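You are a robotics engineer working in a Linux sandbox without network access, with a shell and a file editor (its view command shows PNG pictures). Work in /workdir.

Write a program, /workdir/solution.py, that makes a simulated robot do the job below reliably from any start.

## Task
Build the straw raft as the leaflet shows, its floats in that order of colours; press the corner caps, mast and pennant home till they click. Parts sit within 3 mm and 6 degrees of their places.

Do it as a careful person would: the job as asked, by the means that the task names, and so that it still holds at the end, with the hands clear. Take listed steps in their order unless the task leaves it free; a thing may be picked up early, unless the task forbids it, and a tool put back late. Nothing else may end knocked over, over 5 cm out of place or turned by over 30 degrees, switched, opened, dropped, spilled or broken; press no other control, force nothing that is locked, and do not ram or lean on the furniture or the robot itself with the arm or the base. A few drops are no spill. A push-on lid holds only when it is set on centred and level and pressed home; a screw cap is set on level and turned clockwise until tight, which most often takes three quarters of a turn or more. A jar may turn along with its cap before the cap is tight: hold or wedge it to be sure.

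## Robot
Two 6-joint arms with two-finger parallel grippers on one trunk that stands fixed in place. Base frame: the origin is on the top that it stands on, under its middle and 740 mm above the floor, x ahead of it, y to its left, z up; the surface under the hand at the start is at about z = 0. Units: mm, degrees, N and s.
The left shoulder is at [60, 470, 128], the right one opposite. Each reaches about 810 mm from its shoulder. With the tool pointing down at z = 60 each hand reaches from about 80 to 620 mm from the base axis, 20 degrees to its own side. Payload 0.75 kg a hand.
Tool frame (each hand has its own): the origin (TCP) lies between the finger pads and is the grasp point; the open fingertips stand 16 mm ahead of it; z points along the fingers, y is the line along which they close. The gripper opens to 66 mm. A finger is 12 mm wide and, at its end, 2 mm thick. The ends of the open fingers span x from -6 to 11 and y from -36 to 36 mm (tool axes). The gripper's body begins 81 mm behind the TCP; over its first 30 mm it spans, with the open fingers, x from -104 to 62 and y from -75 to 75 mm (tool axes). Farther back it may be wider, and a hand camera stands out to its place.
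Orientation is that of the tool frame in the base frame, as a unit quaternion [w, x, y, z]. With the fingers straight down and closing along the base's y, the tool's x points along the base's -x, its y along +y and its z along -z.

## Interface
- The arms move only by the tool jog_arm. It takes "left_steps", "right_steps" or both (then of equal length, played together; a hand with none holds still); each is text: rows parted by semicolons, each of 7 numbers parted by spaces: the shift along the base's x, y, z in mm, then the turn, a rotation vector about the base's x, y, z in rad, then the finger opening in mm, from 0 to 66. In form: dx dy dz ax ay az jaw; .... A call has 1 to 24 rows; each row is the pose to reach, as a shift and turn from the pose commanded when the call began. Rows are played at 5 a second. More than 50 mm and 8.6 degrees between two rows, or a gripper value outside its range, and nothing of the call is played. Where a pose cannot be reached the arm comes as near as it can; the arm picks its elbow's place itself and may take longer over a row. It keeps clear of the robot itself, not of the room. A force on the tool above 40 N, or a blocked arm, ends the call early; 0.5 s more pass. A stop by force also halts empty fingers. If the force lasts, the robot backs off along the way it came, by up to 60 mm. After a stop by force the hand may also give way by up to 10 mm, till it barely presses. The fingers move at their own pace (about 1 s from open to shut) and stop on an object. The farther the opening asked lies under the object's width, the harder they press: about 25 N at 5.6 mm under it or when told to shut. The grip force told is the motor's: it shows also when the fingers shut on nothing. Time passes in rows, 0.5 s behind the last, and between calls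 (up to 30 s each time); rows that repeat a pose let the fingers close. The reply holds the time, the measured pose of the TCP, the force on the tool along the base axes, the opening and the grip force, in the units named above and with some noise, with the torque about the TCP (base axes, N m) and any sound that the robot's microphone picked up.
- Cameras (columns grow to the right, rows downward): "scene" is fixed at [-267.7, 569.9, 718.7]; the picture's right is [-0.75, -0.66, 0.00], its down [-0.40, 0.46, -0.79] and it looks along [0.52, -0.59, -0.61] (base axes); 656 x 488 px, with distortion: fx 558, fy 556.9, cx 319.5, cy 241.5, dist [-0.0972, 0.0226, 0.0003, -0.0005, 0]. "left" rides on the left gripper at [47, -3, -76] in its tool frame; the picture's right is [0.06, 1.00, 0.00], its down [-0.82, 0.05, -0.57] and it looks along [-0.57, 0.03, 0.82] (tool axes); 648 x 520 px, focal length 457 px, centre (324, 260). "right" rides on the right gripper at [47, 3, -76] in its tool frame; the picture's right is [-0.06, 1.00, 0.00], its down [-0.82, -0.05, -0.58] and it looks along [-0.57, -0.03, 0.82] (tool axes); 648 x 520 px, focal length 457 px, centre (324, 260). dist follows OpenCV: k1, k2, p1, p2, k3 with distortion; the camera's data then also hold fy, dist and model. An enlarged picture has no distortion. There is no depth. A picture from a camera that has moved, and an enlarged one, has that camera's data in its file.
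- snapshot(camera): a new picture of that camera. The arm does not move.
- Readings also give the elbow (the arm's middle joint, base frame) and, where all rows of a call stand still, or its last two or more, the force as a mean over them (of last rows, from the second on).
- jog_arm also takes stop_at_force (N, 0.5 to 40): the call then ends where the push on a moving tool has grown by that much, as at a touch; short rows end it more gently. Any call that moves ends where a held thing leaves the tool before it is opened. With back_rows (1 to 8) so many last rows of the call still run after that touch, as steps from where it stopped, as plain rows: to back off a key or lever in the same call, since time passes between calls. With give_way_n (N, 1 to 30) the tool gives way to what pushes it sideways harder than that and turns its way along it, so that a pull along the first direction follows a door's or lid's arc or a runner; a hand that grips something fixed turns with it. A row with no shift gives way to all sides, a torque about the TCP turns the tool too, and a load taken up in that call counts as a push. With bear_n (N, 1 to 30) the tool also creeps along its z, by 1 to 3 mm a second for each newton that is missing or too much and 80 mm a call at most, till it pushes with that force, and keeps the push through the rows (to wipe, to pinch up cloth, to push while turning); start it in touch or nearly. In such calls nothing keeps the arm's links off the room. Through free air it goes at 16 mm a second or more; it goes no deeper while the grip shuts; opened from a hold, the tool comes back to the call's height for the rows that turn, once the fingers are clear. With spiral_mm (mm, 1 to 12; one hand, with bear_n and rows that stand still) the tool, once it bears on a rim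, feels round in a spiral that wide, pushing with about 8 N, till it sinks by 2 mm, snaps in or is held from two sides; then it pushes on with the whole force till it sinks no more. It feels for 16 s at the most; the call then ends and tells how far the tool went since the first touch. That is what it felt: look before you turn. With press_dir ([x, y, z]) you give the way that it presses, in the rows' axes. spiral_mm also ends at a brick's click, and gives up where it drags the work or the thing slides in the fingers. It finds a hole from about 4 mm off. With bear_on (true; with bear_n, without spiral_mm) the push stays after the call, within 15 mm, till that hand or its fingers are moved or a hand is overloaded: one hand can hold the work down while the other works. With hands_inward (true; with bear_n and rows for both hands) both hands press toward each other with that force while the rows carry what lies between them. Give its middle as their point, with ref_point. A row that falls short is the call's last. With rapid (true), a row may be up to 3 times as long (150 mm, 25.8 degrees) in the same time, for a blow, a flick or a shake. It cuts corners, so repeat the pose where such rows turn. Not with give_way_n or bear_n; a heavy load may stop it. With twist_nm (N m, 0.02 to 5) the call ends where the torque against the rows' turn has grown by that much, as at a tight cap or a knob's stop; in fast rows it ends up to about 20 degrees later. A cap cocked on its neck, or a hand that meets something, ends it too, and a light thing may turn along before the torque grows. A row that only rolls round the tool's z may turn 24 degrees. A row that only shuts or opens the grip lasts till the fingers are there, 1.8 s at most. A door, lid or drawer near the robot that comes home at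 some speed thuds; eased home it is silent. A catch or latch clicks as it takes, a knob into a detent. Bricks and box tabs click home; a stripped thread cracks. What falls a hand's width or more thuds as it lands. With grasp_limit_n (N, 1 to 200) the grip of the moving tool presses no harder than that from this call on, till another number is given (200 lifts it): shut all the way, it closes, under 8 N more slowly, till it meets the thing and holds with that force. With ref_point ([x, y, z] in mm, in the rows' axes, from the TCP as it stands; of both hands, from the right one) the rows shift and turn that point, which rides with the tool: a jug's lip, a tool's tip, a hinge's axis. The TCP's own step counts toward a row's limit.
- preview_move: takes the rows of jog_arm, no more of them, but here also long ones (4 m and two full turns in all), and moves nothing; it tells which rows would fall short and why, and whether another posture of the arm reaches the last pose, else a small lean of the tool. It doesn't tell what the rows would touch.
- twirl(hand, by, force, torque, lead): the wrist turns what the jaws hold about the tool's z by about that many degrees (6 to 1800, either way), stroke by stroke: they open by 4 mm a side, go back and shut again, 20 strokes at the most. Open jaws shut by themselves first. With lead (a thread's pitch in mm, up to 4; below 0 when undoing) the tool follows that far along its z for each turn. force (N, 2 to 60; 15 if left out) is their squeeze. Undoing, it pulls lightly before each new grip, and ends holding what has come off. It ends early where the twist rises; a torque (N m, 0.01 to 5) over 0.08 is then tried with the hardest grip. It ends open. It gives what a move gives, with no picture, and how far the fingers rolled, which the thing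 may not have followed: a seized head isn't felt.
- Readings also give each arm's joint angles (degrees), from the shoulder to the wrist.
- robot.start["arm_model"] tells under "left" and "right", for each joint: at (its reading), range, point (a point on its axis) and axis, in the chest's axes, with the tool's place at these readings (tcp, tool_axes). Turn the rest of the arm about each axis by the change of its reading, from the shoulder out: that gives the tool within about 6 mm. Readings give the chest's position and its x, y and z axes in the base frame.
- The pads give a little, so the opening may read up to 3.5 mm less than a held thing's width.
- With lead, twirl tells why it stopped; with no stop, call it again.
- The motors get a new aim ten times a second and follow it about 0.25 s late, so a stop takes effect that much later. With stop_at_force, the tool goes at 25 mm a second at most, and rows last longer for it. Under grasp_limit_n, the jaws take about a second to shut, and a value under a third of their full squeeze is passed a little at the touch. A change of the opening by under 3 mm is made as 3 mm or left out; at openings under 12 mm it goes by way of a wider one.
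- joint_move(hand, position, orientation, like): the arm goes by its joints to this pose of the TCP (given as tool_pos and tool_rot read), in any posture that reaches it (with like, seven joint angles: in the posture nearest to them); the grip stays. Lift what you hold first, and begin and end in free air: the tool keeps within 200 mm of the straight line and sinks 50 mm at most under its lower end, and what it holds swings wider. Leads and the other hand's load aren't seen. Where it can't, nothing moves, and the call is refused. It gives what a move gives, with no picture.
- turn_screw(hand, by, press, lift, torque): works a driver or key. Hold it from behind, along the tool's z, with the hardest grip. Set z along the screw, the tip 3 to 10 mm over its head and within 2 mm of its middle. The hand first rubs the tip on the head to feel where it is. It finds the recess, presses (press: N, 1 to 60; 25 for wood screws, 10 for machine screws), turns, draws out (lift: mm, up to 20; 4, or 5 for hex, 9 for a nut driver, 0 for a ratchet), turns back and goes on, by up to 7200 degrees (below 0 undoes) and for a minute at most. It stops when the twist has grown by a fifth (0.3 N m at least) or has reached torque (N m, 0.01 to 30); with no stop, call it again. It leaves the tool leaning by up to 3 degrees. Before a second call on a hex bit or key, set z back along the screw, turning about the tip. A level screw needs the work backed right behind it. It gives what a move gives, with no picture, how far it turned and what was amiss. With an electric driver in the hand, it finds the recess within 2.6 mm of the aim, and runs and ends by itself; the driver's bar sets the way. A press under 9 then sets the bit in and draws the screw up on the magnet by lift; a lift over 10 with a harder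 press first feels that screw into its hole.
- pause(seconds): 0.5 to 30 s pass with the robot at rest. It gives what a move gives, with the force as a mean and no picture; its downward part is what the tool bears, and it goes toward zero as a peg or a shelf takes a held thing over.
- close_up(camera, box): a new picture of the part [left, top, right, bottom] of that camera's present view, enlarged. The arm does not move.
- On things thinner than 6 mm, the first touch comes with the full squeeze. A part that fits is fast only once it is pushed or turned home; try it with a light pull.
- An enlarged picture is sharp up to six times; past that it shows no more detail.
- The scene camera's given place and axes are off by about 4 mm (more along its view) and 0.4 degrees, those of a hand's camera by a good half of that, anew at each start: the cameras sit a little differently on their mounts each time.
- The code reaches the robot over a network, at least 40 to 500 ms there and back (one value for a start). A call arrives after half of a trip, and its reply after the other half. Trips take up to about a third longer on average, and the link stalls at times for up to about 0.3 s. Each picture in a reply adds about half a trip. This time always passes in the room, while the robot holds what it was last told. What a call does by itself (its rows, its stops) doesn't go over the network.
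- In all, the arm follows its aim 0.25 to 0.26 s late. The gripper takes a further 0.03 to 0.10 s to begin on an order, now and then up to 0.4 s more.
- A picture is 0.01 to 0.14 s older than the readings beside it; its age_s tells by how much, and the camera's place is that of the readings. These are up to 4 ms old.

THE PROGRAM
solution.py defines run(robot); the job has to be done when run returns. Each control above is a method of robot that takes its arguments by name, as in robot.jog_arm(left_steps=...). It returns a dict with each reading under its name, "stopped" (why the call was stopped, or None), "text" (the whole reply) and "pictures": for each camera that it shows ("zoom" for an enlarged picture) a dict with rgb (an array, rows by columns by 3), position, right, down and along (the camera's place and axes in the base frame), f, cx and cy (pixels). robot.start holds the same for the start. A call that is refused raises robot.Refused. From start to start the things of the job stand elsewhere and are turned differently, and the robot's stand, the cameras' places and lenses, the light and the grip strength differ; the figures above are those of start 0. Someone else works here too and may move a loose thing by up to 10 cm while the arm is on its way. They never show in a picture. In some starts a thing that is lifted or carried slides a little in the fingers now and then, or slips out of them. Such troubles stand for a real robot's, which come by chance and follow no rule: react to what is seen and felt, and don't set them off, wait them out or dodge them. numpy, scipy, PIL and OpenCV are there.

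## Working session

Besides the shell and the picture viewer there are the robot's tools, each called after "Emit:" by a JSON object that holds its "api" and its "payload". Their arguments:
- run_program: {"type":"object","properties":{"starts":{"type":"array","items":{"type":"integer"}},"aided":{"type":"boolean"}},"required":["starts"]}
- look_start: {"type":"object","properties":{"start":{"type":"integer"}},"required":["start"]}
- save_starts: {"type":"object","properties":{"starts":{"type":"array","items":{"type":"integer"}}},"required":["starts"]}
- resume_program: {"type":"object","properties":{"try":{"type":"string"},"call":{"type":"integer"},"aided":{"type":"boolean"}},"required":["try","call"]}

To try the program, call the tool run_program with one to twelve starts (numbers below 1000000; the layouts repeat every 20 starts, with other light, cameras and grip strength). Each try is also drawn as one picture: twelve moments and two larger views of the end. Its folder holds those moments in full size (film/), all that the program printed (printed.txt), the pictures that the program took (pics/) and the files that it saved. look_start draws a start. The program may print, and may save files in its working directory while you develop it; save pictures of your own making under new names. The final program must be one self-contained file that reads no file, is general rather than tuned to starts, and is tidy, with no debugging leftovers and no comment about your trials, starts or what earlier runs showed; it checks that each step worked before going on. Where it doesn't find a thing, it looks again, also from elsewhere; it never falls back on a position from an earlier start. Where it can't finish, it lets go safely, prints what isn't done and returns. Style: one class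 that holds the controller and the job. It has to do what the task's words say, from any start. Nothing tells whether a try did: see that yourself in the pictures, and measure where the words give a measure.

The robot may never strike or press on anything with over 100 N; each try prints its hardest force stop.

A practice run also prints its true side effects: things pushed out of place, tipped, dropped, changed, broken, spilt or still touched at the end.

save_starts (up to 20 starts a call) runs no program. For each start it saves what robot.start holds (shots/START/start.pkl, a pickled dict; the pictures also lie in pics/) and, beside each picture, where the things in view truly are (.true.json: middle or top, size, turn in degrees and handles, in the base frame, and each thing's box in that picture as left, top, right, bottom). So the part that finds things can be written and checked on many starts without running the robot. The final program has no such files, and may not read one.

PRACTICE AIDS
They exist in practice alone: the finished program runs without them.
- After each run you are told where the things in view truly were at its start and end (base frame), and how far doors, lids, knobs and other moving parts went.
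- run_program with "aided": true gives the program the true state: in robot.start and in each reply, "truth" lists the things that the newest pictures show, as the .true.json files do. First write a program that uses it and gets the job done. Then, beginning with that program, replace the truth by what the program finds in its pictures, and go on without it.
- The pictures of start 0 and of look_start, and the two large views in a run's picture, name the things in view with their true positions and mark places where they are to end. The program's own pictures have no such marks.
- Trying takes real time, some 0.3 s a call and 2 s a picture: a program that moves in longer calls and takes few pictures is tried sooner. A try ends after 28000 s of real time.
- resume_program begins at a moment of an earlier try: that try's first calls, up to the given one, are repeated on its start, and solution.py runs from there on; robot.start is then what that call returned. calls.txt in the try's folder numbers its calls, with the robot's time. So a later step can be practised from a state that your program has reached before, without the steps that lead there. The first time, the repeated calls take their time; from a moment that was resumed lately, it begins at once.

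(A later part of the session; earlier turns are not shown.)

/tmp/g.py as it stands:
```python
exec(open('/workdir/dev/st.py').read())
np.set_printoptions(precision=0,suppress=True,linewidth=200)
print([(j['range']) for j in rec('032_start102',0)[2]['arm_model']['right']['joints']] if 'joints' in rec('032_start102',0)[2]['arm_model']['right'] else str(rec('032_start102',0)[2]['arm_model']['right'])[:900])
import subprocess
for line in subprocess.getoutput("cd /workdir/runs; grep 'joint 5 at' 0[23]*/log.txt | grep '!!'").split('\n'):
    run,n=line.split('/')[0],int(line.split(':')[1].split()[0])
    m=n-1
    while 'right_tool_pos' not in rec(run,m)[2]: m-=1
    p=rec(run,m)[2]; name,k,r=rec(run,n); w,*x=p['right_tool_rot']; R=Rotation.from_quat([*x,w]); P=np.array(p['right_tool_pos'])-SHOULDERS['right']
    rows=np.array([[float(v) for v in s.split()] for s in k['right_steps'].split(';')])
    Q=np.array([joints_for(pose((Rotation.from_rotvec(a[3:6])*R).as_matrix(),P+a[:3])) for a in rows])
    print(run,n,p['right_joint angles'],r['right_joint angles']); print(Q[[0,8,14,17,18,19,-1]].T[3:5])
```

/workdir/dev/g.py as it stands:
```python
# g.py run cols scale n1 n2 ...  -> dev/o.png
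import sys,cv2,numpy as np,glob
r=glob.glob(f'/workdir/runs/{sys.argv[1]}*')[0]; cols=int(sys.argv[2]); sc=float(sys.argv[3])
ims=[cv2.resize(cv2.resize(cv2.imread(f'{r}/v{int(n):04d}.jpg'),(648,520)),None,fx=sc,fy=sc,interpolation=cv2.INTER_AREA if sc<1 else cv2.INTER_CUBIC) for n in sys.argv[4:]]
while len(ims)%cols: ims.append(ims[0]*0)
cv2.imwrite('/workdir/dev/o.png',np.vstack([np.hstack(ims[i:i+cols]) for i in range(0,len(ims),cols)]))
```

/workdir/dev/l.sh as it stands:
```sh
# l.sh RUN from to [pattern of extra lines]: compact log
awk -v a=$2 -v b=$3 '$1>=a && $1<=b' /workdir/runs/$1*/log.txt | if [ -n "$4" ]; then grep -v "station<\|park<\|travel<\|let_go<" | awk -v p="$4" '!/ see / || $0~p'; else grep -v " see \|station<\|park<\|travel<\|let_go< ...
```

```bash
cd /workdir; cat dev/footer.py | head -130; grep -n "sail" runs/037_start156/log.txt | tail -30 | cut -c1-220; ls runs/037_start156/s0*.pkl | tail -8
```

```text
# ================= dev footer =================
import pickle, os, time, sys
np.set_printoptions(precision=1, suppress=True, linewidth=200)
SHARED = list(KINDS.values()) + [s for ss in STEPS for s in ss]
class _P(pickle.Pickler):
    def persistent_id(self, o):
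        if isinstance(o, Record):
            for i, s in enumerate(SHARED):
                if o is s: return i
class _U(pickle.Unpickler):
    def persistent_load(self, i): return SHARED[i]
class Tap:
    def __init__(s, r): s.r = r; s.start = r.start; s.Refused = r.Refused; s.n = 0; s.t = r.start.get('t', 0); s.rec = [('start', {}, s.pack(r.start))]
    def pack(s, rep):
        return {**rep, 'pictures': {c: {**p, 'rgb': cv2.imencode('.png', p['rgb'], [cv2.IMWRITE_PNG_COMPRESSION, 1])[1]} for c, p in rep.get('pictures', {}).items()}} if LIVE else None
    def __getattr__(s, name):
        def f(**k):
            s.n += 1; rep = getattr(s.r, name)(**k); s.t = rep.get('t', s.t); s.rec.append((name, k, s.pack(rep))); s.last = rep
            t = rep['text']
            for line in t.split('\n'):
                if any(w in line for w in ('heard', 'thud', 'reach', 'stopped', 'short', 'crack')) and 'stopped: None' not in line: log('  !!', line[:230])
            return rep
        return f
LIVE = True; B = None; VIEWS = []; DEPTH = [0]
LOG = open('log.txt', 'w')
def log(*a): _print(f'{B.robot.n:3d} {B.robot.t:5.0f}' + ' ' * DEPTH[0], *a, flush=True, file=LOG)
def short(x):
    if isinstance(x, Record): return getattr(x, 'name', None) or (x.arm.name[0] + str(getattr(x, 'no', '')) if hasattr(x, 'arm') else '')
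    return ''
def paint(view, fit):
    if not hasattr(view, 'im'): return
    for p, i, s in zip(project(view, carry(fit.pose, fit.samples.place)), fit.samples.inner, fit.share):
        cv2.circle(view.im, (int((p[0] + .5) * 16 - 8), int((p[1] + .5) * 16 - 8)), 10, (0, 0, 255) if s < 0.1 else (255, 255, 0) if i else (0, 255, 0), -1, cv2.LINE_AA, 4)
_fit_edges = fit_edges; LAST = [None, None]
def fit_edges(view, kind, *a, **k):
    f = _fit_edges(view, kind, *a, **k); LAST[:] = view, f; return f
def flush_views(keep=0):
    while len(VIEWS) > keep:
        v = VIEWS.pop(0); im = np.ascontiguousarray(v.im[::-1, ::-1]); cv2.putText(im, f'{v.no} {v.arm.name}', (5, 22), 0, .7, (255, 255, 255), 2)
        cv2.imwrite(f'{OUT}v{v.no:04d}.jpg', im, [cv2.IMWRITE_JPEG_QUALITY, 92])
OUT = ''
class Dev(RaftBuilder):
    def keep(s, v):
        v.im = np.clip(v.rgb[:, :, ::-1], 0, 255).astype(np.uint8).copy(); v.no = s.robot.n + (1000 if v.arm.name == 'right' and not s.robot.n else 0); VIEWS.append(v); flush_views(6); return v
    def view_of(s, *a): return s.keep(super().view_of(*a))
    def look_closely(s, *a): return s.keep(super().look_closely(*a))
    def absorb(s, o, node, T, info):
        v, f = LAST; k = getattr(node, 'kind', None); c = at(*k.centre) if k else np.eye(4)
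        d = unstep(inv(s.between(o, node)[0] @ c) @ T @ c); sd0 = np.sqrt(np.diag(doubt_at(s.doubt_between(o, node), c)))
        super().absorb(o, node, T, info); sd = np.sqrt(np.diag(doubt_at(s.doubt_between(o, node), c)))
        if f is not None and f.pose is T:
            paint(v, f)
            if short(node) not in ('board', 'leaflet') or np.abs(d[:3]).max() > 2:
                log(f'  see {short(v)} {short(node) or "hand"} n{len(f.share)} m{f.match:.2f} d{d[:3]}{np.degrees(d[3:])} sd{sd0[:3].max():.1f}>{sd[:3]}{np.degrees(sd[3:])}')
    def track(s, view, thing, *a, **k):
        r = super().track(view, thing, *a, **k)
        if r is False:
            if LAST[1] is not None: paint(*LAST)
            log(f'  MISS {short(view)} {thing.name}', LAST[1] and f'n{len(LAST[1].share)} m{LAST[1].match:.2f}')
        return r
    def offset(s, arm, *a):
        r = super().offset(arm, *a); s.trail.append(f'{r[0]:.0f}/{np.linalg.norm(r[1]):.1f}' + (f's{r[2]:.1f}' if r[2] > .6 else '') + (f'F{arm.force[2]:.0f}' if arm.force[2] > 7 else '')); return r
    def ease(s, arm, goal, way, short_, *a, **k):
        s.trail = []
        try: return super().ease(arm, goal, way, short_, *a, **k)
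        finally: log(f'  ease {short_:.0f}:', ' '.join(s.trail))
    def misfit(s, thing, seat):
        r = super().misfit(thing, seat)
        if getattr(s, 'quiet', 0): s.quiet.append(f'{thing.name[:3]} {np.linalg.norm(r[0]):.1f}/{r[1]:.1f}')
        elif np.linalg.norm(r[0]) < 15: log(f'  misfit {thing.name} {r[0]} {r[1]:.1f}')
        return r
    def press(s, arm, give):
        n = len(s.robot.rec); super().press(arm, give)
        log('  press', *[f"{r[arm.name + '_tool_pos'][2]:.1f}F{r[arm.name + '_force'][2]:.0f}" for _, _, r in s.robot.rec[n - 1:] if r])
    def swap_ends(s, view, thing):
        if thing.kind.flip is not None and LIVE:
            T, h = s.between(view.arm.camera, thing)[0], s.hiders(s.where(view.arm.camera), [thing])
            fs = [fit_edges(view, thing.kind, T @ t, doubt_of(0.3, 0.5), h) for t in (np.eye(4), thing.kind.flip)]
            log('  ends', thing.name, *[f and f'{f.worth:.2f}{darker_pit(view, thing.kind, f.pose, h):+.2f}' for f in fs])
        return super().swap_ends(view, thing)
    def review(s):
        s.save(); s.quiet = ['REVIEW']
        try: return super().review()
        finally: log(*s.quiet); s.quiet = 0
    def save(s):
        if LIVE:
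            with open(f's{s.robot.n:04d}.pkl', 'wb') as f: _P(f).dump({k: v for k, v in s.__dict__.items() if k not in ('robot', 'troubles')})
    def advance(s, seats):
        s.save(); log('ADVANCE', seats[0].name); return super().advance(seats)
def traced(name):
    inner = getattr(Dev, name)
    def f(s, *a, **k):
        n0 = s.robot.n; DEPTH[0] += 1
        try: r = inner(s, *a, **k); return r
        except RuntimeError as e: r = f'ERR {e}'; raise
        except BaseException: r = 'CRASH'; raise
        finally:
            DEPTH[0] -= 1; arm = a[1].arm if name == 'grasp' else a[0] if a and any(a[0] is x for x in s.arms) else None
            extra = f' tcp{s.where(arm.tool)[:3, 3].round().astype(int)} lean{angle(s.where(arm.tool)[:3, 2], -UP):.0f} w{arm.width:.1f} f{arm.force.round().astype(int)}' if arm else ''
            if name == 'discover':
                if r is True: T = s.where(a[1]); log(f'FOUND {a[1].name} {carry(T, a[1].kind.centre)} x{T[:3, 0]} z{T[:3, 2]}')
            else: log(f'{name}<{n0}', *([arm.name, a[0].name, f'k{[k is a[1].knack for k in KNACKS].index(True)}'] if name == 'grasp' else [short(x) for x in a[:2] if short(x)]), ('-> ' + str(r)) if isinstance(r, (str, bool)) else '', extra)
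    setattr(Dev, name, f)
for _n in 'discover park station travel grasp turn_true let_go insert push_home set_down calibrate'.split(): traced(_n)
RESUME = None
SAID = []; _print = print
def print(*a, **k): log('SAID', *a); _print(B.robot.n, *[x.replace('Trying again: ', '') for x in a], end=' | ')
def run(robot):
    global B
    B = Dev(Tap(robot))
    if RESUME:
        with open(RESUME, 'rb') as f: B.__dict__.update(_U(f).load())
        B.robot.n = int(RESUME[-8:-4]); Dev.calibrate = Dev.align_camera = lambda s, a: None; B.note(robot.start)
        for a in B.arms: vars(a).setdefault('refusals', [])
        for t in B.things: vars(t).update({'clicked': False, 'pushed': 0, 'tries': 0, 'width': 0, **vars(t)})
    try: B.run()
    finally:
        flush_views()
        if LIVE: pickle.dump((RESUME, B.robot.rec), open('rec.pkl', 'wb'))
        _print('cpu', round(time.process_time()))
25:  7    13     see l6 sail n229 m0.84 d[-0.7 -1.3 -0.1][ 0.2  0.  -0.9] sd4.3>[0.2 1.6 0.7][0.7 0.5 1. ]
26:  7    13  FOUND sail [ 351.2 -331.7   53.5] x[-1. -0. -0.] z[-0.  0.  1.]
95: 24    54   see r24 sail n355 m0.55 d[-0.1 -1.4  0.7][-0.1 -0.2 -0.4] sd1.5>[0.3 0.1 0.6][0.2 0.2 0.2]
104: 26    57   see r26 sail n321 m0.55 d[-0.  -0.1  0. ][-0.  0.  0.] sd0.5>[0.3 0.1 0.5][0.1 0.2 0.2]
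112: 28    61   see r28 sail n263 m0.51 d[-0. -0. -0.][-0.1  0.   0. ] sd0.4>[0.2 0.1 0.4][0.1 0.2 0.1]
121: 30    65   see r30 sail n242 m0.71 d[-0.1  0.1 -0. ][0.1 0.  0. ] sd0.4>[0.2 0.1 0.3][0.1 0.2 0.1]
138: 32    71   see r32 sail n261 m0.84 d[ 0.1 -0.1  0.3][0.  0.1 0. ] sd0.3>[0.2 0.2 0.3][0.1 0.1 0.1]
687:909  1007 ADVANCE sail
689:911  1011    see r911 sail n197 m0.75 d[-0.2 -0.1  0. ][ 0.  -0.5 -0.2] sd1.1>[0.5 0.1 0.6][0.1 0.4 0.1]
691:922  1022 grasp<909 right sail k0   tcp[ 349 -330  105] lean19 w12.7 f[-2 -2  2]
692:924  1024   see r924 sail n141 m0.74 d[-1.   0.5 -0.6][0.4 0.4 3.2] sd1.9>[0.4 0.1 0.4][0.1 0.3 0.1]
700:926  1028    see l926 sail n135 m0.86 d[ 1.  -0.6  0.1][ 0.1  0.2 -0.1] sd1.7>[0.9 0.1 0.2][0.2 0.9 0.2]
702:927  1028    see r927 sail n141 m0.72 d[-0.4  0.3  0.3][-0.  -0.4  0.1] sd0.9>[0.3 0.1 0.2][0.1 0.2 0.1]
709:929  1030    see l929 sail n126 m0.77 d[ 0.6 -0.3  0.4][-0.3 -0.7 -0.1] sd0.9>[0.6 0.1 0.3][0.1 0.5 0.2]
711:930  1030    see r930 sail n140 m0.75 d[ 0.2  0.1 -0.1][ 0.2  0.2 -0. ] sd0.5>[0.3 0.1 0.2][0.1 0.2 0.1]
721:961  1059    see l961 sail n224 m0.79 d[-0.4 -0.5 -1. ][-0.5 -0.8  1.4] sd1.7>[1.4 0.1 0.5][0.2 0.8 0.2]
726:962  1059    see r962 sail n166 m0.62 d[0.6 0.4 0. ][ 0.2 -0.7  0.2] sd1.4>[0.3 0.1 0.3][0.1 0.3 0.1]
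727:962  1059    misfit sail [0.4 0.  0.1] 3.2
728:962  1059 insert<924 right sail   tcp[287 -41 231] lean22 w65.8 f[ 2  3 -4]
795:1004  1101   see l1004 sail n222 m0.65 d[-0.  -0.3 -0.3][-0.1 -0.2  0.1] sd0.5>[0.5 0.1 0.2][0.1 0.4 0.2]
814:1006  1105   see r1006 sail n269 m0.54 d[-0.4 -0.1  0.2][-0.  -0.3 -0.1] sd0.5>[0.3 0.1 0.2][0.1 0.3 0.1]
runs/037_start156/s0581.pkl
runs/037_start156/s0647.pkl
runs/037_start156/s0699.pkl
runs/037_start156/s0753.pkl
runs/037_start156/s0797.pkl
runs/037_start156/s0851.pkl
runs/037_start156/s0909.pkl
runs/037_start156/s0962.pkl
```

```bash
cd /workdir; sed -n 687,790p runs/037_start156/log.txt | cut -c1-200; python3 dev/g.py 037 3 1 926 929 961 927 930 962
```

```text
909  1007 ADVANCE sail
910  1011  travel<909 right   tcp[ 325 -325  161] lean19 w66.0 f[6 6 2]
911  1011    see r911 sail n197 m0.75 d[-0.2 -0.1  0. ][ 0.  -0.5 -0.2] sd1.1>[0.5 0.1 0.6][0.1 0.4 0.1]
921  1020    ease 0: 61/4.6 37/1.7 27/1.2 20/0.4 16/0.1 13/0.2 11/0.3 8/0.3 6/0.1 4/0.8 1/0.6
922  1022 grasp<909 right sail k0   tcp[ 349 -330  105] lean19 w12.7 f[-2 -2  2]
924  1024   see r924 sail n141 m0.74 d[-1.   0.5 -0.6][0.4 0.4 3.2] sd1.9>[0.4 0.1 0.4][0.1 0.3 0.1]
925  1028  travel<924 right   tcp[291 -13 318] lean18 w12.6 f[ -8 -14 -11]
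925  1028  station<925 left -> True  tcp[255 237 214] lean34 w66.0 f[0 0 0]
926  1028    see l926 bar n163 m0.88 d[-0.3  0.3 -0. ][ 0.   0.  -0.1] sd0.8>[0.2 0.3 0.2][0.2 0.1 0.2]
926  1028    see l926 bar n202 m0.97 d[0.3 0.2 0. ][0.  0.  0.1] sd0.6>[0.1 0.2 0.2][0.2 0.1 0.1]
926  1028    see l926 deck n326 m1.00 d[-0.  0.  0.][ 0.  0. -0.] sd0.2>[0.2 0.1 0.2][0.2 0.1 0.1]
926  1028    see l926 frame n610 m0.65 d[-0.2  0.   0. ][ 0.  0. -0.] sd0.2>[0.1 0.2 0.1][0.1 0.1 0.1]
926  1028    see l926 mast n143 m0.98 d[-1.1  0.6  0.5][-0.4 -0.7  0. ] sd1.4>[0.9 0.7 0.3][0.5 0.6 0. ]
926  1028    see l926 sail n135 m0.86 d[ 1.  -0.6  0.1][ 0.1  0.2 -0.1] sd1.7>[0.9 0.1 0.2][0.2 0.9 0.2]
927  1028    see r927 bar n88 m1.00 d[ 0.2  0.2 -0. ][0.  0.  0.2] sd0.8>[0.1 0.2 0.3][0.2 0.1 0.1]
927  1028    see r927 sail n141 m0.72 d[-0.4  0.3  0.3][-0.  -0.4  0.1] sd0.9>[0.3 0.1 0.2][0.1 0.2 0.1]
928  1030    ease 130: 142/8.2s1.0 142/2.7F9
929  1030    see l929 bar n162 m0.88 d[ 0.   0.3 -0. ][ 0.  -0.  -0.1] sd0.9>[0.2 0.3 0.2][0.2 0.1 0.2]
929  1030    see l929 bar n201 m0.97 d[-0.2  0.1 -0. ][ 0.  -0.  -0.1] sd0.6>[0.1 0.2 0.2][0.2 0.1 0.1]
929  1030    see l929 deck n328 m1.00 d[-0.  0. -0.][ 0.  0. -0.] sd0.2>[0.2 0.1 0.2][0.2 0.1 0.1]
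929  1030    see l929 frame n611 m0.68 d[-0.1  0.   0. ][ 0.  0. -0.] sd0.2>[0.1 0.2 0.1][0.1 0.1 0.1]
929  1030    see l929 mast n143 m0.99 d[-0.   0.   0.1][-0.   0.1 -0. ] sd0.9>[0.9 0.7 0.3][0.5 0.6 0. ]
929  1030    see l929 sail n126 m0.77 d[ 0.6 -0.3  0.4][-0.3 -0.7 -0.1] sd0.9>[0.6 0.1 0.3][0.1 0.5 0.2]
930  1030    see r930 bar n87 m0.98 d[-0.4 -1.7  0.3][-0.1  0.   0.1] sd0.8>[0.1 0.2 0.3][0.2 0.1 0.1]
930  1030    see r930 sail n140 m0.75 d[ 0.2  0.1 -0.1][ 0.2  0.2 -0. ] sd0.5>[0.3 0.1 0.2][0.1 0.2 0.1]
938  1038    ease 117: 142/4.8F9 135/1.9F9 131/0.9F9 128/0.9F8 127/0.7F9 124/0.8F9 121/0.8F8 119/1.1F8 116/0.4
943  1042    ease 106: 116/0.4 114/0.2F8 112/0.2F7 109/0.4F8 107/0.3F8 104/1.3
957  1055    ease 2: 104/1.3 78/1.6 53/1.4 39/1.4 27/2.6 24/1.5 22/0.5 18/0.6s0.7 15/0.3 14/0.4s0.7 12/0.4s0.7 9/0.3s0.8 6/0.5s0.8 3/0.8s0.9 1/0.7s1.0
960  1059  let_go<957 right   tcp[287 -41 231] lean22 w65.8 f[ 2  3 -4]
961  1059    see l961 bar n157 m0.85 d[-0.5 -1.8  0. ][-0.  -0.  -0.2] sd2.7>[0.2 0.4 0.2][0.2 0.1 0.2]
961  1059    see l961 bar n201 m0.98 d[ 0.4  0.  -0. ][0.  0.  0.1] sd0.8>[0.2 0.2 0.2][0.2 0.1 0.1]
961  1059    see l961 deck n327 m0.96 d[ 0.2 -0.4  0. ][ 0.  -0.   0.1] sd0.2>[0.2 0.1 0.2][0.2 0.1 0.1]
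961  1059    see l961 frame n615 m0.65 d[0.  0.2 0.1][-0. -0. -0.] sd0.2>[0.1 0.2 0.1][0.1 0.1 0.1]
961  1059    see l961 mast n53 m0.85 d[-0.1  0.2 -0.1][-0.2 -0.1 -0. ] sd0.9>[0.9 0.7 0.3][0.5 0.6 0. ]
961  1059    see l961 sail n224 m0.79 d[-0.4 -0.5 -1. ][-0.5 -0.8  1.4] sd1.7>[1.4 0.1 0.5][0.2 0.8 0.2]
962  1059    see r962 bar n167 m0.91 d[-0.4  0.2 -0.2][-0.  -0.  -0.1] sd0.8>[0.1 0.2 0.3][0.2 0.1 0.1]
962  1059    see r962 deck n87 m1.00 d[ 0.2 -0.5 -0.2][ 0.  -0.1  0. ] sd0.3>[0.2 0.1 0.3][0.2 0.1 0.1]
962  1059    MISS r962 frame n162 m0.35
962  1059    see r962 mast n41 m0.78 d[ 0.6 -1.   0.3][0.6 0.5 0. ] sd0.9>[0.2 0.3 0.3][0.2 0.2 0. ]
962  1059    see r962 sail n166 m0.62 d[0.6 0.4 0. ][ 0.2 -0.7  0.2] sd1.4>[0.3 0.1 0.3][0.1 0.3 0.1]
962  1059    misfit sail [0.4 0.  0.1] 3.2
962  1059 insert<924 right sail   tcp[287 -41 231] lean22 w65.8 f[ 2  3 -4]
962  1059 ADVANCE pennant
963  1063  travel<962 right   tcp[ 159 -253  100] lean12 w65.8 f[4 6 2]
964  1063    see r964 pennant n121 m0.82 d[-0.3  0.2 -0.5][-1.7 -0.9  0.2] sd0.9>[0.3 0.1 0.6][0.4 0.4 0.2]
975  1074    ease 0: 65/3.6s1.6 39/2.9 33/0.5 25/0.5 18/0.5 14/1.1 12/1.5 9/0.9 6/0.2 4/0.6 2/0.5 -1/0.8
976  1076 grasp<962 right pennant k0   tcp[ 161 -240   35] lean9 w12.9 f[1 1 6]
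978  1077   see r978 pennant n105 m0.88 d[-0.4  0.3 -0.2][ 0.  -0.1  0.9] sd2.8>[0.2 0.  0.3][0.2 0.4 0.1]
979  1081  travel<978 right   tcp[292 -16 247] lean8 w12.9 f[ -8 -15  -8]
979  1081  station<979 left -> True  tcp[255 237 214] lean34 w66.0 f[0 0 1]
980  1081    see l980 bar n157 m0.86 d[ 0.8  0.  -0. ][-0.  -0.   0.2] sd0.8>[0.2 0.3 0.2][0.2 0.1 0.2]
980  1081    see l980 bar n202 m0.97 d[-0.1 -0.  -0. ][ 0.   0.  -0.1] sd0.6>[0.2 0.2 0.2][0.1 0.1 0.1]
980  1081    see l980 deck n322 m0.99 d[ 0.1 -0.2  0. ][0.  0.  0.1] sd0.2>[0.2 0.1 0.2][0.2 0.1 0.1]
980  1081    see l980 frame n619 m0.67 d[0.  0.2 0. ][-0.  0. -0.] sd0.2>[0.1 0.2 0.1][0.1 0.1 0.1]
980  1081    see l980 mast n53 m0.92 d[0.1 0.1 0. ][-0.1  0.  -0. ] sd0.4>[0.3 0.3 0.2][0.2 0.2 0. ]
980  1081    see l980 pennant n52 m0.90 d[-0.  -2.3 -0.1][-0.   0.4 -8.6] sd2.6>[0.8 2.1 0.6][0.4 1.7 8. ]
981  1081    see r981 bar n61 m0.84 d[-0.1  0.7 -0.1][ 0. -0. -0.] sd0.8>[0.7 0.2 0.3][0.2 0.1 0.1]
981  1081    MISS r981 deck n86 m0.38
981  1081    MISS r981 frame n133 m0.40
981  1081    see r981 mast n22 m0.83 d[-0.3 -1.   0.1][ 0.2  0.2 -0. ] sd0.6>[0.3 0.3 0.4][0.2 0.2 0. ]
981  1081    see r981 pennant n106 m0.83 d[-0.1  2.2  0.3][ 0.3 -0.7  8. ] sd2.1>[0.2 0.  0.2][0.2 0.3 0.1]
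984  1085    ease 28: 39/3.1s0.6 39/3.1 33/2.6s1.0F7 25/1.3s1.6
985  1085    see l985 bar n157 m0.88 d[-0.3  0.3 -0. ][ 0.  0. -0.] sd0.9>[0.2 0.3 0.2][0.2 0.1 0.2]
985  1085    see l985 bar n202 m0.95 d[ 0.2 -0.  -0. ][0. 0. 0.] sd0.6>[0.2 0.2 0.2][0.1 0.1 0.1]
985  1085    see l985 deck n324 m0.99 d[ 0.1 -0.2  0. ][0.  0.  0.1] sd0.2>[0.2 0.1 0.1][0.2 0.1 0.1]
985  1085    see l985 frame n619 m0.66 d[-0.   0.2  0. ][-0.  0. -0.] sd0.2>[0.1 0.2 0.1][0.1 0.1 0.1]
985  1085    see l985 mast n54 m0.92 d[0.2 0.2 0. ][-0.1  0.  -0. ] sd0.4>[0.3 0.3 0.2][0.2 0.2 0. ]
985  1085    see l985 pennant n61 m0.90 d[-0.  -0.1 -0.2][-0.   0.4 -0.2] sd1.3>[0.6 1.3 0.3][0.3 0.9 5. ]
986  1085    see r986 deck n56 m1.00 d[-0.  -0.4  0. ][-0.   0.   0.3] sd0.7>[0.7 0.1 0.3][0.2 0.1 0.1]
986  1085    MISS r986 frame n128 m0.40
986  1085    see r986 mast n31 m0.76 d[-0.1 -0.1 -0. ][ 0.  -0.1  0. ] sd0.6>[0.3 0.3 0.4][0.2 0.2 0. ]
986  1085    see r986 pennant n104 m0.76 d[0.  0.1 0.1][-0.  -0.7  0.3] sd1.3>[0.1 0.  0.2][0.2 0.3 0.1]
990  1089    ease 15: 25/1.7s2.0 23/0.4 19/0.6 17/0.3 15/0.3
994  1093    ease 4: 15/0.3 11/0.4 9/0.3 7/0.3 4/0.7
995  1094    ease 2: 4/0.7 2/0.3
997  1095    !! heard: snap
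998  1096    press 216.6F4 214.8F8 213.8F9 213.6F-4
1001  1101  let_go<998 right   tcp[290 -29 268] lean11 w65.5 f[ -8 -12  -8]
1002  1101    see l1002 bar n156 m0.86 d[-0.2 -0.  -0. ][ 0.  -0.  -0.3] sd2.7>[0.2 0.4 0.2][0.2 0.1 0.2]
1002  1101    see l1002 bar n202 m0.95 d[-0.1  0.  -0. ][ 0.  0. -0.] sd0.8>[0.2 0.2 0.2][0.1 0.1 0.1]
1002  1101    see l1002 deck n323 m0.99 d[ 0.1 -0.2  0. ][0.  0.  0.1] sd0.2>[0.2 0.1 0.2][0.2 0.1 0.1]
1002  1101    see l1002 frame n621 m0.66 d[0.  0.2 0. ][-0. -0. -0.] sd0.2>[0.1 0.2 0.1][0.1 0.1 0.1]
1002  1101    see l1002 mast n34 m0.73 d[ 0.1  0.1 -0. ][-0.  0.  0.] sd0.4>[0.4 0.3 0.3][0.2 0.2 0. ]
1002  1101    see l1002 pennant n76 m1.00 d[-0.2  0.9  0.3][-0.9 -0.4  0.2] sd3.2>[1.2 2.9 0.4][ 0.7  1.1 11.4]
1003  1101    see r1003 bar n186 m0.96 d[-0.5  0.  -0.1][-0.   0.  -0.1] sd0.8>[0.2 0.2 0.3][0.1 0.1 0.1]
1003  1101    see r1003 deck n91 m1.00 d[ 0.1 -0.  -0. ][-0.  -0.   0.1] sd0.3>[0.2 0.1 0.3][0.2 0.1 0.1]
1003  1101    MISS r1003 frame n203 m0.38
1003  1101    see r1003 pennant n121 m0.96 d[-0.3  0.2  0.1][ 0.7 -0.2 -0.2] sd2.9>[0.1 0.1 0.3][0.3 0.4 0.2]
1003  1101    misfit pennant [-0.  0.  0.] 0.1
1003  1101 insert<978 right pennant   tcp[290 -29 268] lean11 w65.5 f[ -8 -12  -8]
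1003  1101 station<1003 left -> True  tcp[255 237 214] lean34 w66.0 f[ 0  1 -1]
1004  1101   see l1004 bar n155 m0.88 d[ 0.1  0.  -0. ][ 0.  -0.   0.1] sd0.9>[0.2 0.5 0.3][0.3 0.3 0.5]
1004  1101   see l1004 bar n202 m0.96 d[-0.1  0.  -0.1][ 0.1 -0.  -0.1] sd0.8>[0.2 0.3 0.3][0.3 0.2 0.2]
1004  1101   see l1004 deck n321 m1.00 d[ 0.2 -0.2  0.1][0.  0.1 0.2] sd0.5>[0.3 0.1 0.3][0.3 0.1 0.1]
1004  1101   see l1004 frame n618 m0.69 d[0.  0.4 0. ][-0.   0.  -0.1] sd0.3>[0.1 0.2 0.1][0.1 0.1 0.1]
1004  1101   see l1004 red float n84 m1.00 d[ 0.1 -0.2  0.1][ 0.  -0.  -0.3] sd0.5>[0.4 0.2 0.3][0.  0.3 0.2]
1004  1101   see l1004 yellow float n86 m0.77 d[0.2 0.  0.2][0.  0.2 0. ] sd0.4>[0.4 0.1 0.3][0.  0.2 0.1]
1004  1101   see l1004 yellow float n95 m0.90 d[-0.2 -0.1 -0.2][ 0.  -0.3  0.2] sd0.4>[0.4 0.1 0.3][0.  0.2 0.1]
1004  1101   MISS l1004 red float n95 m0.43
1004  1101   see l1004 bar n153 m0.88 d[ 0. -0. -0.][ 0. -0.  0.] sd0.3>[0.2 0.3 0.2][0.3 0.2 0.5]
1004  1101   see l1004 bar n202 m0.95 d[-0.  0. -0.][ 0.1 -0.  -0. ] sd0.3>[0.1 0.2 0.2][0.3 0.2 0.2]
1004  1101   see l1004 cap n84 m0.96 d[-0.1  0.3 -0.1][-0.1 -0.1 -0. ] sd0.6>[0.5 0.1 0.3][0.8 0.9 0. ]
1004  1101   see l1004 cap n87 m0.72 d[-0.3  0.2  0.3][-0.2 -0.5 -0. ] sd0.6>[0.4 0.2 0.4][0.7 0.8 0. ]
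1004  1101   see l1004 cap n89 m0.76 d[-0.4 -0.2  0.3][-0.5 -0.6  0. ] sd0.6>[0.4 0.2 0.4][0.7 0.7 0. ]
```

View /workdir/dev/o.png

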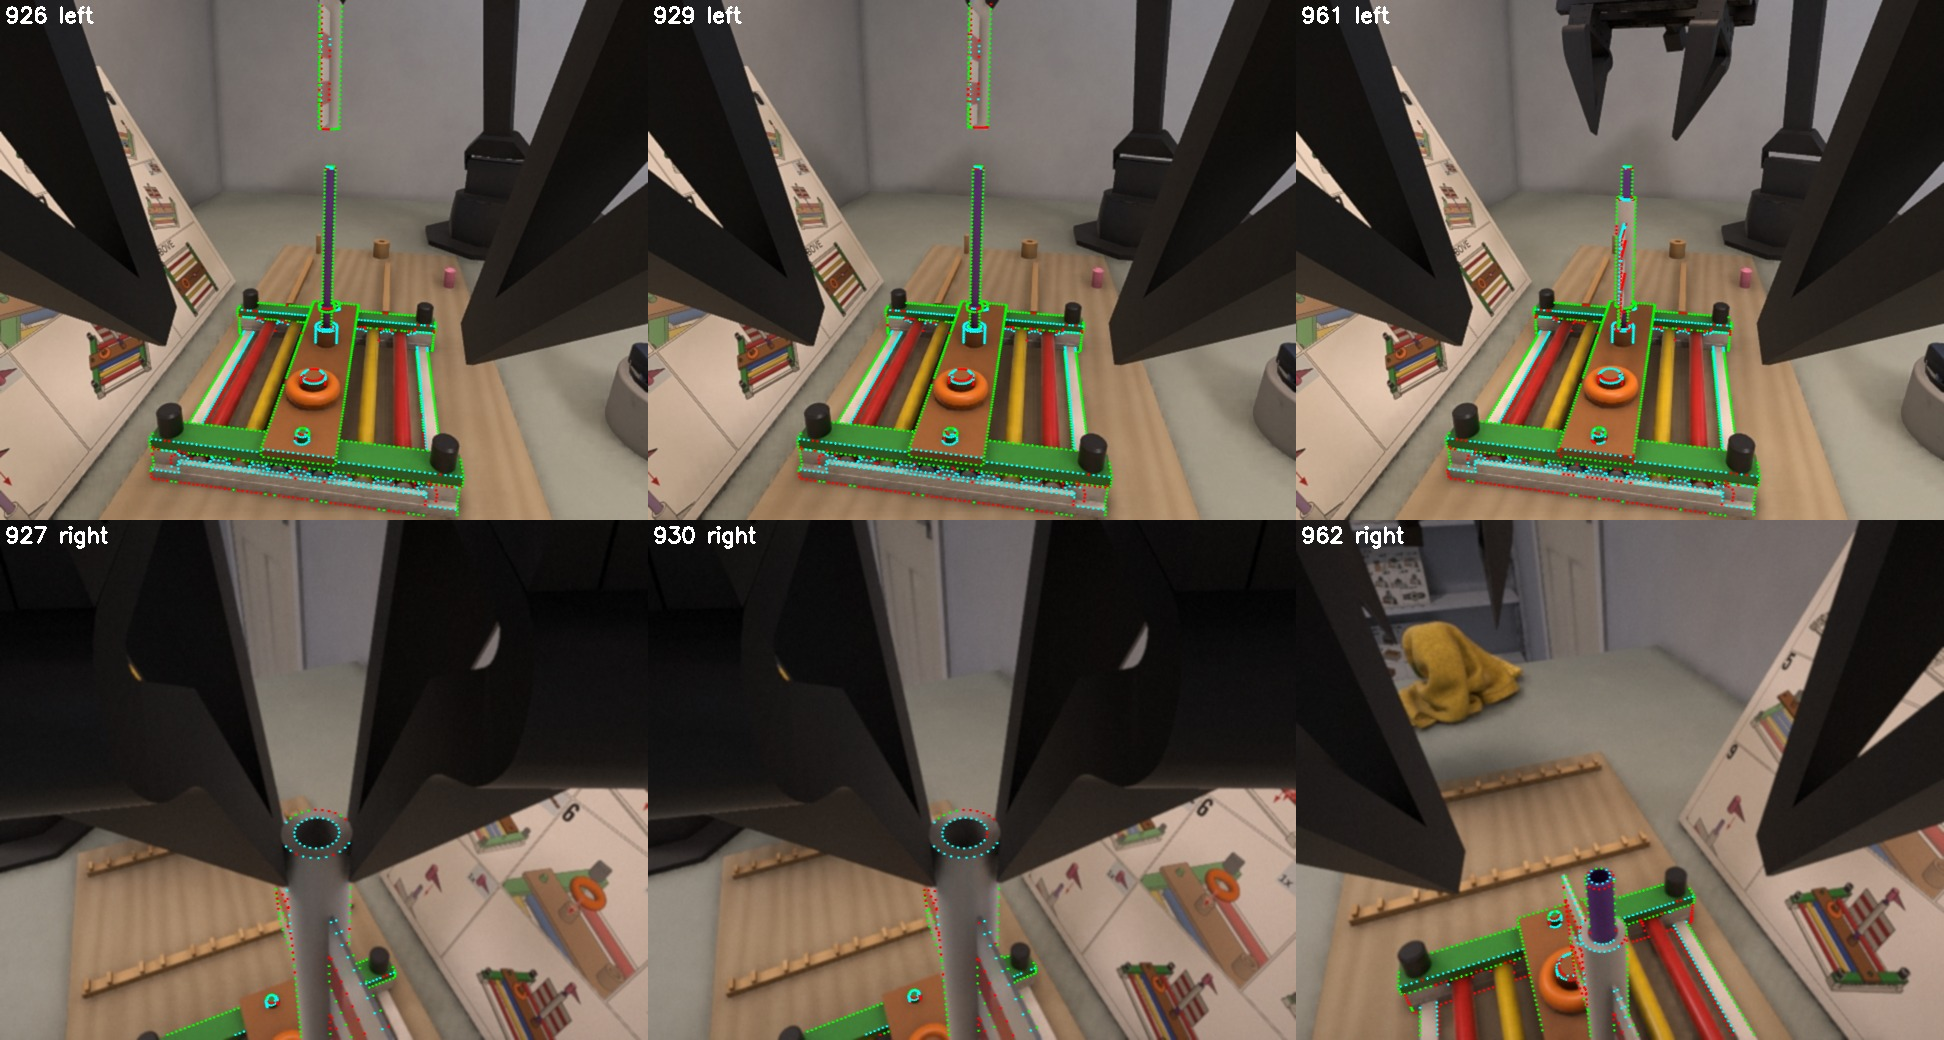

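```bash
cd /workdir; W=190 bash dev/l.sh 037 375 440 | head -90
```

```text
383 ease 22: 35/2.9s23.4 33/2.0 30/0.9 31/1.0 29/0.7 30/0.6 31/1.3s0.8 30/0.6s0.9 29/0.4s1.3 25/0.4 25/1.2 23/1.1 22/1.6
393 ease 22: 46/4.7 42/4.5s0.7 34/2.9 33/0.9 31/0.4 29/0.1 28/1.3 26/1.3 24/1.6 21/1.3
398 ease 22: 44/0.5 47/0.9 49/4.1s1.2 45/0.9 44/1.1
414 ease 11: 44/1.1 38/3.5 32/3.2 28/2.4 26/2.5s0.8 24/1.5s0.9 22/1.5s1.0 22/1.8s1.2 21/1.7s1.4 21/1.9s1.7F10 21/2.5s2.2F10 13/2.1s1.7 13/1.9s1.9F8 13/1.6s2.0F10 12/1.6s2.4F12 12/1.9s2.7F13 
420 ease 2: 12/2.4s2.9F13 12/3.5s3.5F15 12/3.9s3.9F15 12/4.4s4.2F17 11/4.1s4.7F18 10/4.2s4.9F18 10/4.5s5.3F18
421 insert<363 right bar -> ERR the bar caught 10 mm above its seat tcp[286 69 78] lean51 w6.5 f[ 0 2 -7]
421 SAID Trying again: the bar caught 10 mm above its seat.
421 ADVANCE bar
431 ease 0: 25/5.9s1.3 18/4.9 12/2.1 12/1.6 12/1.4 12/0.6F9 13/1.3F11 14/1.8F14 15/1.6F14
435 set_down<421 right bar tcp[284 169 44] lean45 w65.7 f[ 6 15 -4]
435 ADVANCE bar
```

```bash
cd /workdir; sed -n 1,60p src/a_geom.py
```

```text
# ---------------------------------------------------------------- rigid motions

def pose(turn=None, shift=None):
    """A 4 x 4 pose from a rotation matrix and a position."""
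    out = np.eye(4)
    if turn is not None:
        out[:3, :3] = turn
    if shift is not None:
        out[:3, 3] = shift
    return out


def at(x, y, z):
    return pose(shift=(x, y, z))


def about(axis, degrees):
    """The pose (or poses) that turns about the x (0), y (1) or z (2) axis."""
    c, s = np.cos(np.radians(degrees)), np.sin(np.radians(degrees))
    i, j = (axis + 1) % 3, (axis + 2) % 3
    out = np.zeros(np.shape(c) + (4, 4)) + np.eye(4)
    out[..., i, i], out[..., i, j], out[..., j, i], out[..., j, j] = c, -s, s, c
    return out


def inv(T):
    return pose(T[:3, :3].T, -T[:3, :3].T @ T[:3, 3])


def carry(T, points):
    """Points moved by a pose, or by each of many poses."""
    shift = T[:3, 3] if T.ndim == 2 else T[..., None, :3, 3]
    return np.asarray(points, float) @ np.swapaxes(T[..., :3, :3], -1, -2) + shift


def step(v):
    """The pose of a shift (mm) and a rotation vector (rad)."""
    return pose(cv2.Rodrigues(np.asarray(v[3:], float))[0], v[:3])


def unstep(T):
    return np.r_[T[:3, 3], Rotation.from_matrix(T[:3, :3]).as_rotvec()]


def steps_between(poses):
    """From each pose to the next: the shift and the rotation vector, in the axes of their parent frame."""
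    turns = Rotation.from_matrix(poses[1:, :3, :3] @ np.swapaxes(poses[:-1, :3, :3], 1, 2))
    return np.c_[np.diff(poses[:, :3, 3], axis=0), turns.as_rotvec()]


def unit(v):
    v = np.asarray(v, float)
    return v / (np.linalg.norm(v, axis=-1, keepdims=True) + 1e-12)


def angle(a, b):
    return np.degrees(np.arccos(np.clip(unit(a) @ unit(b), -1, 1)))


def heading(v):
```

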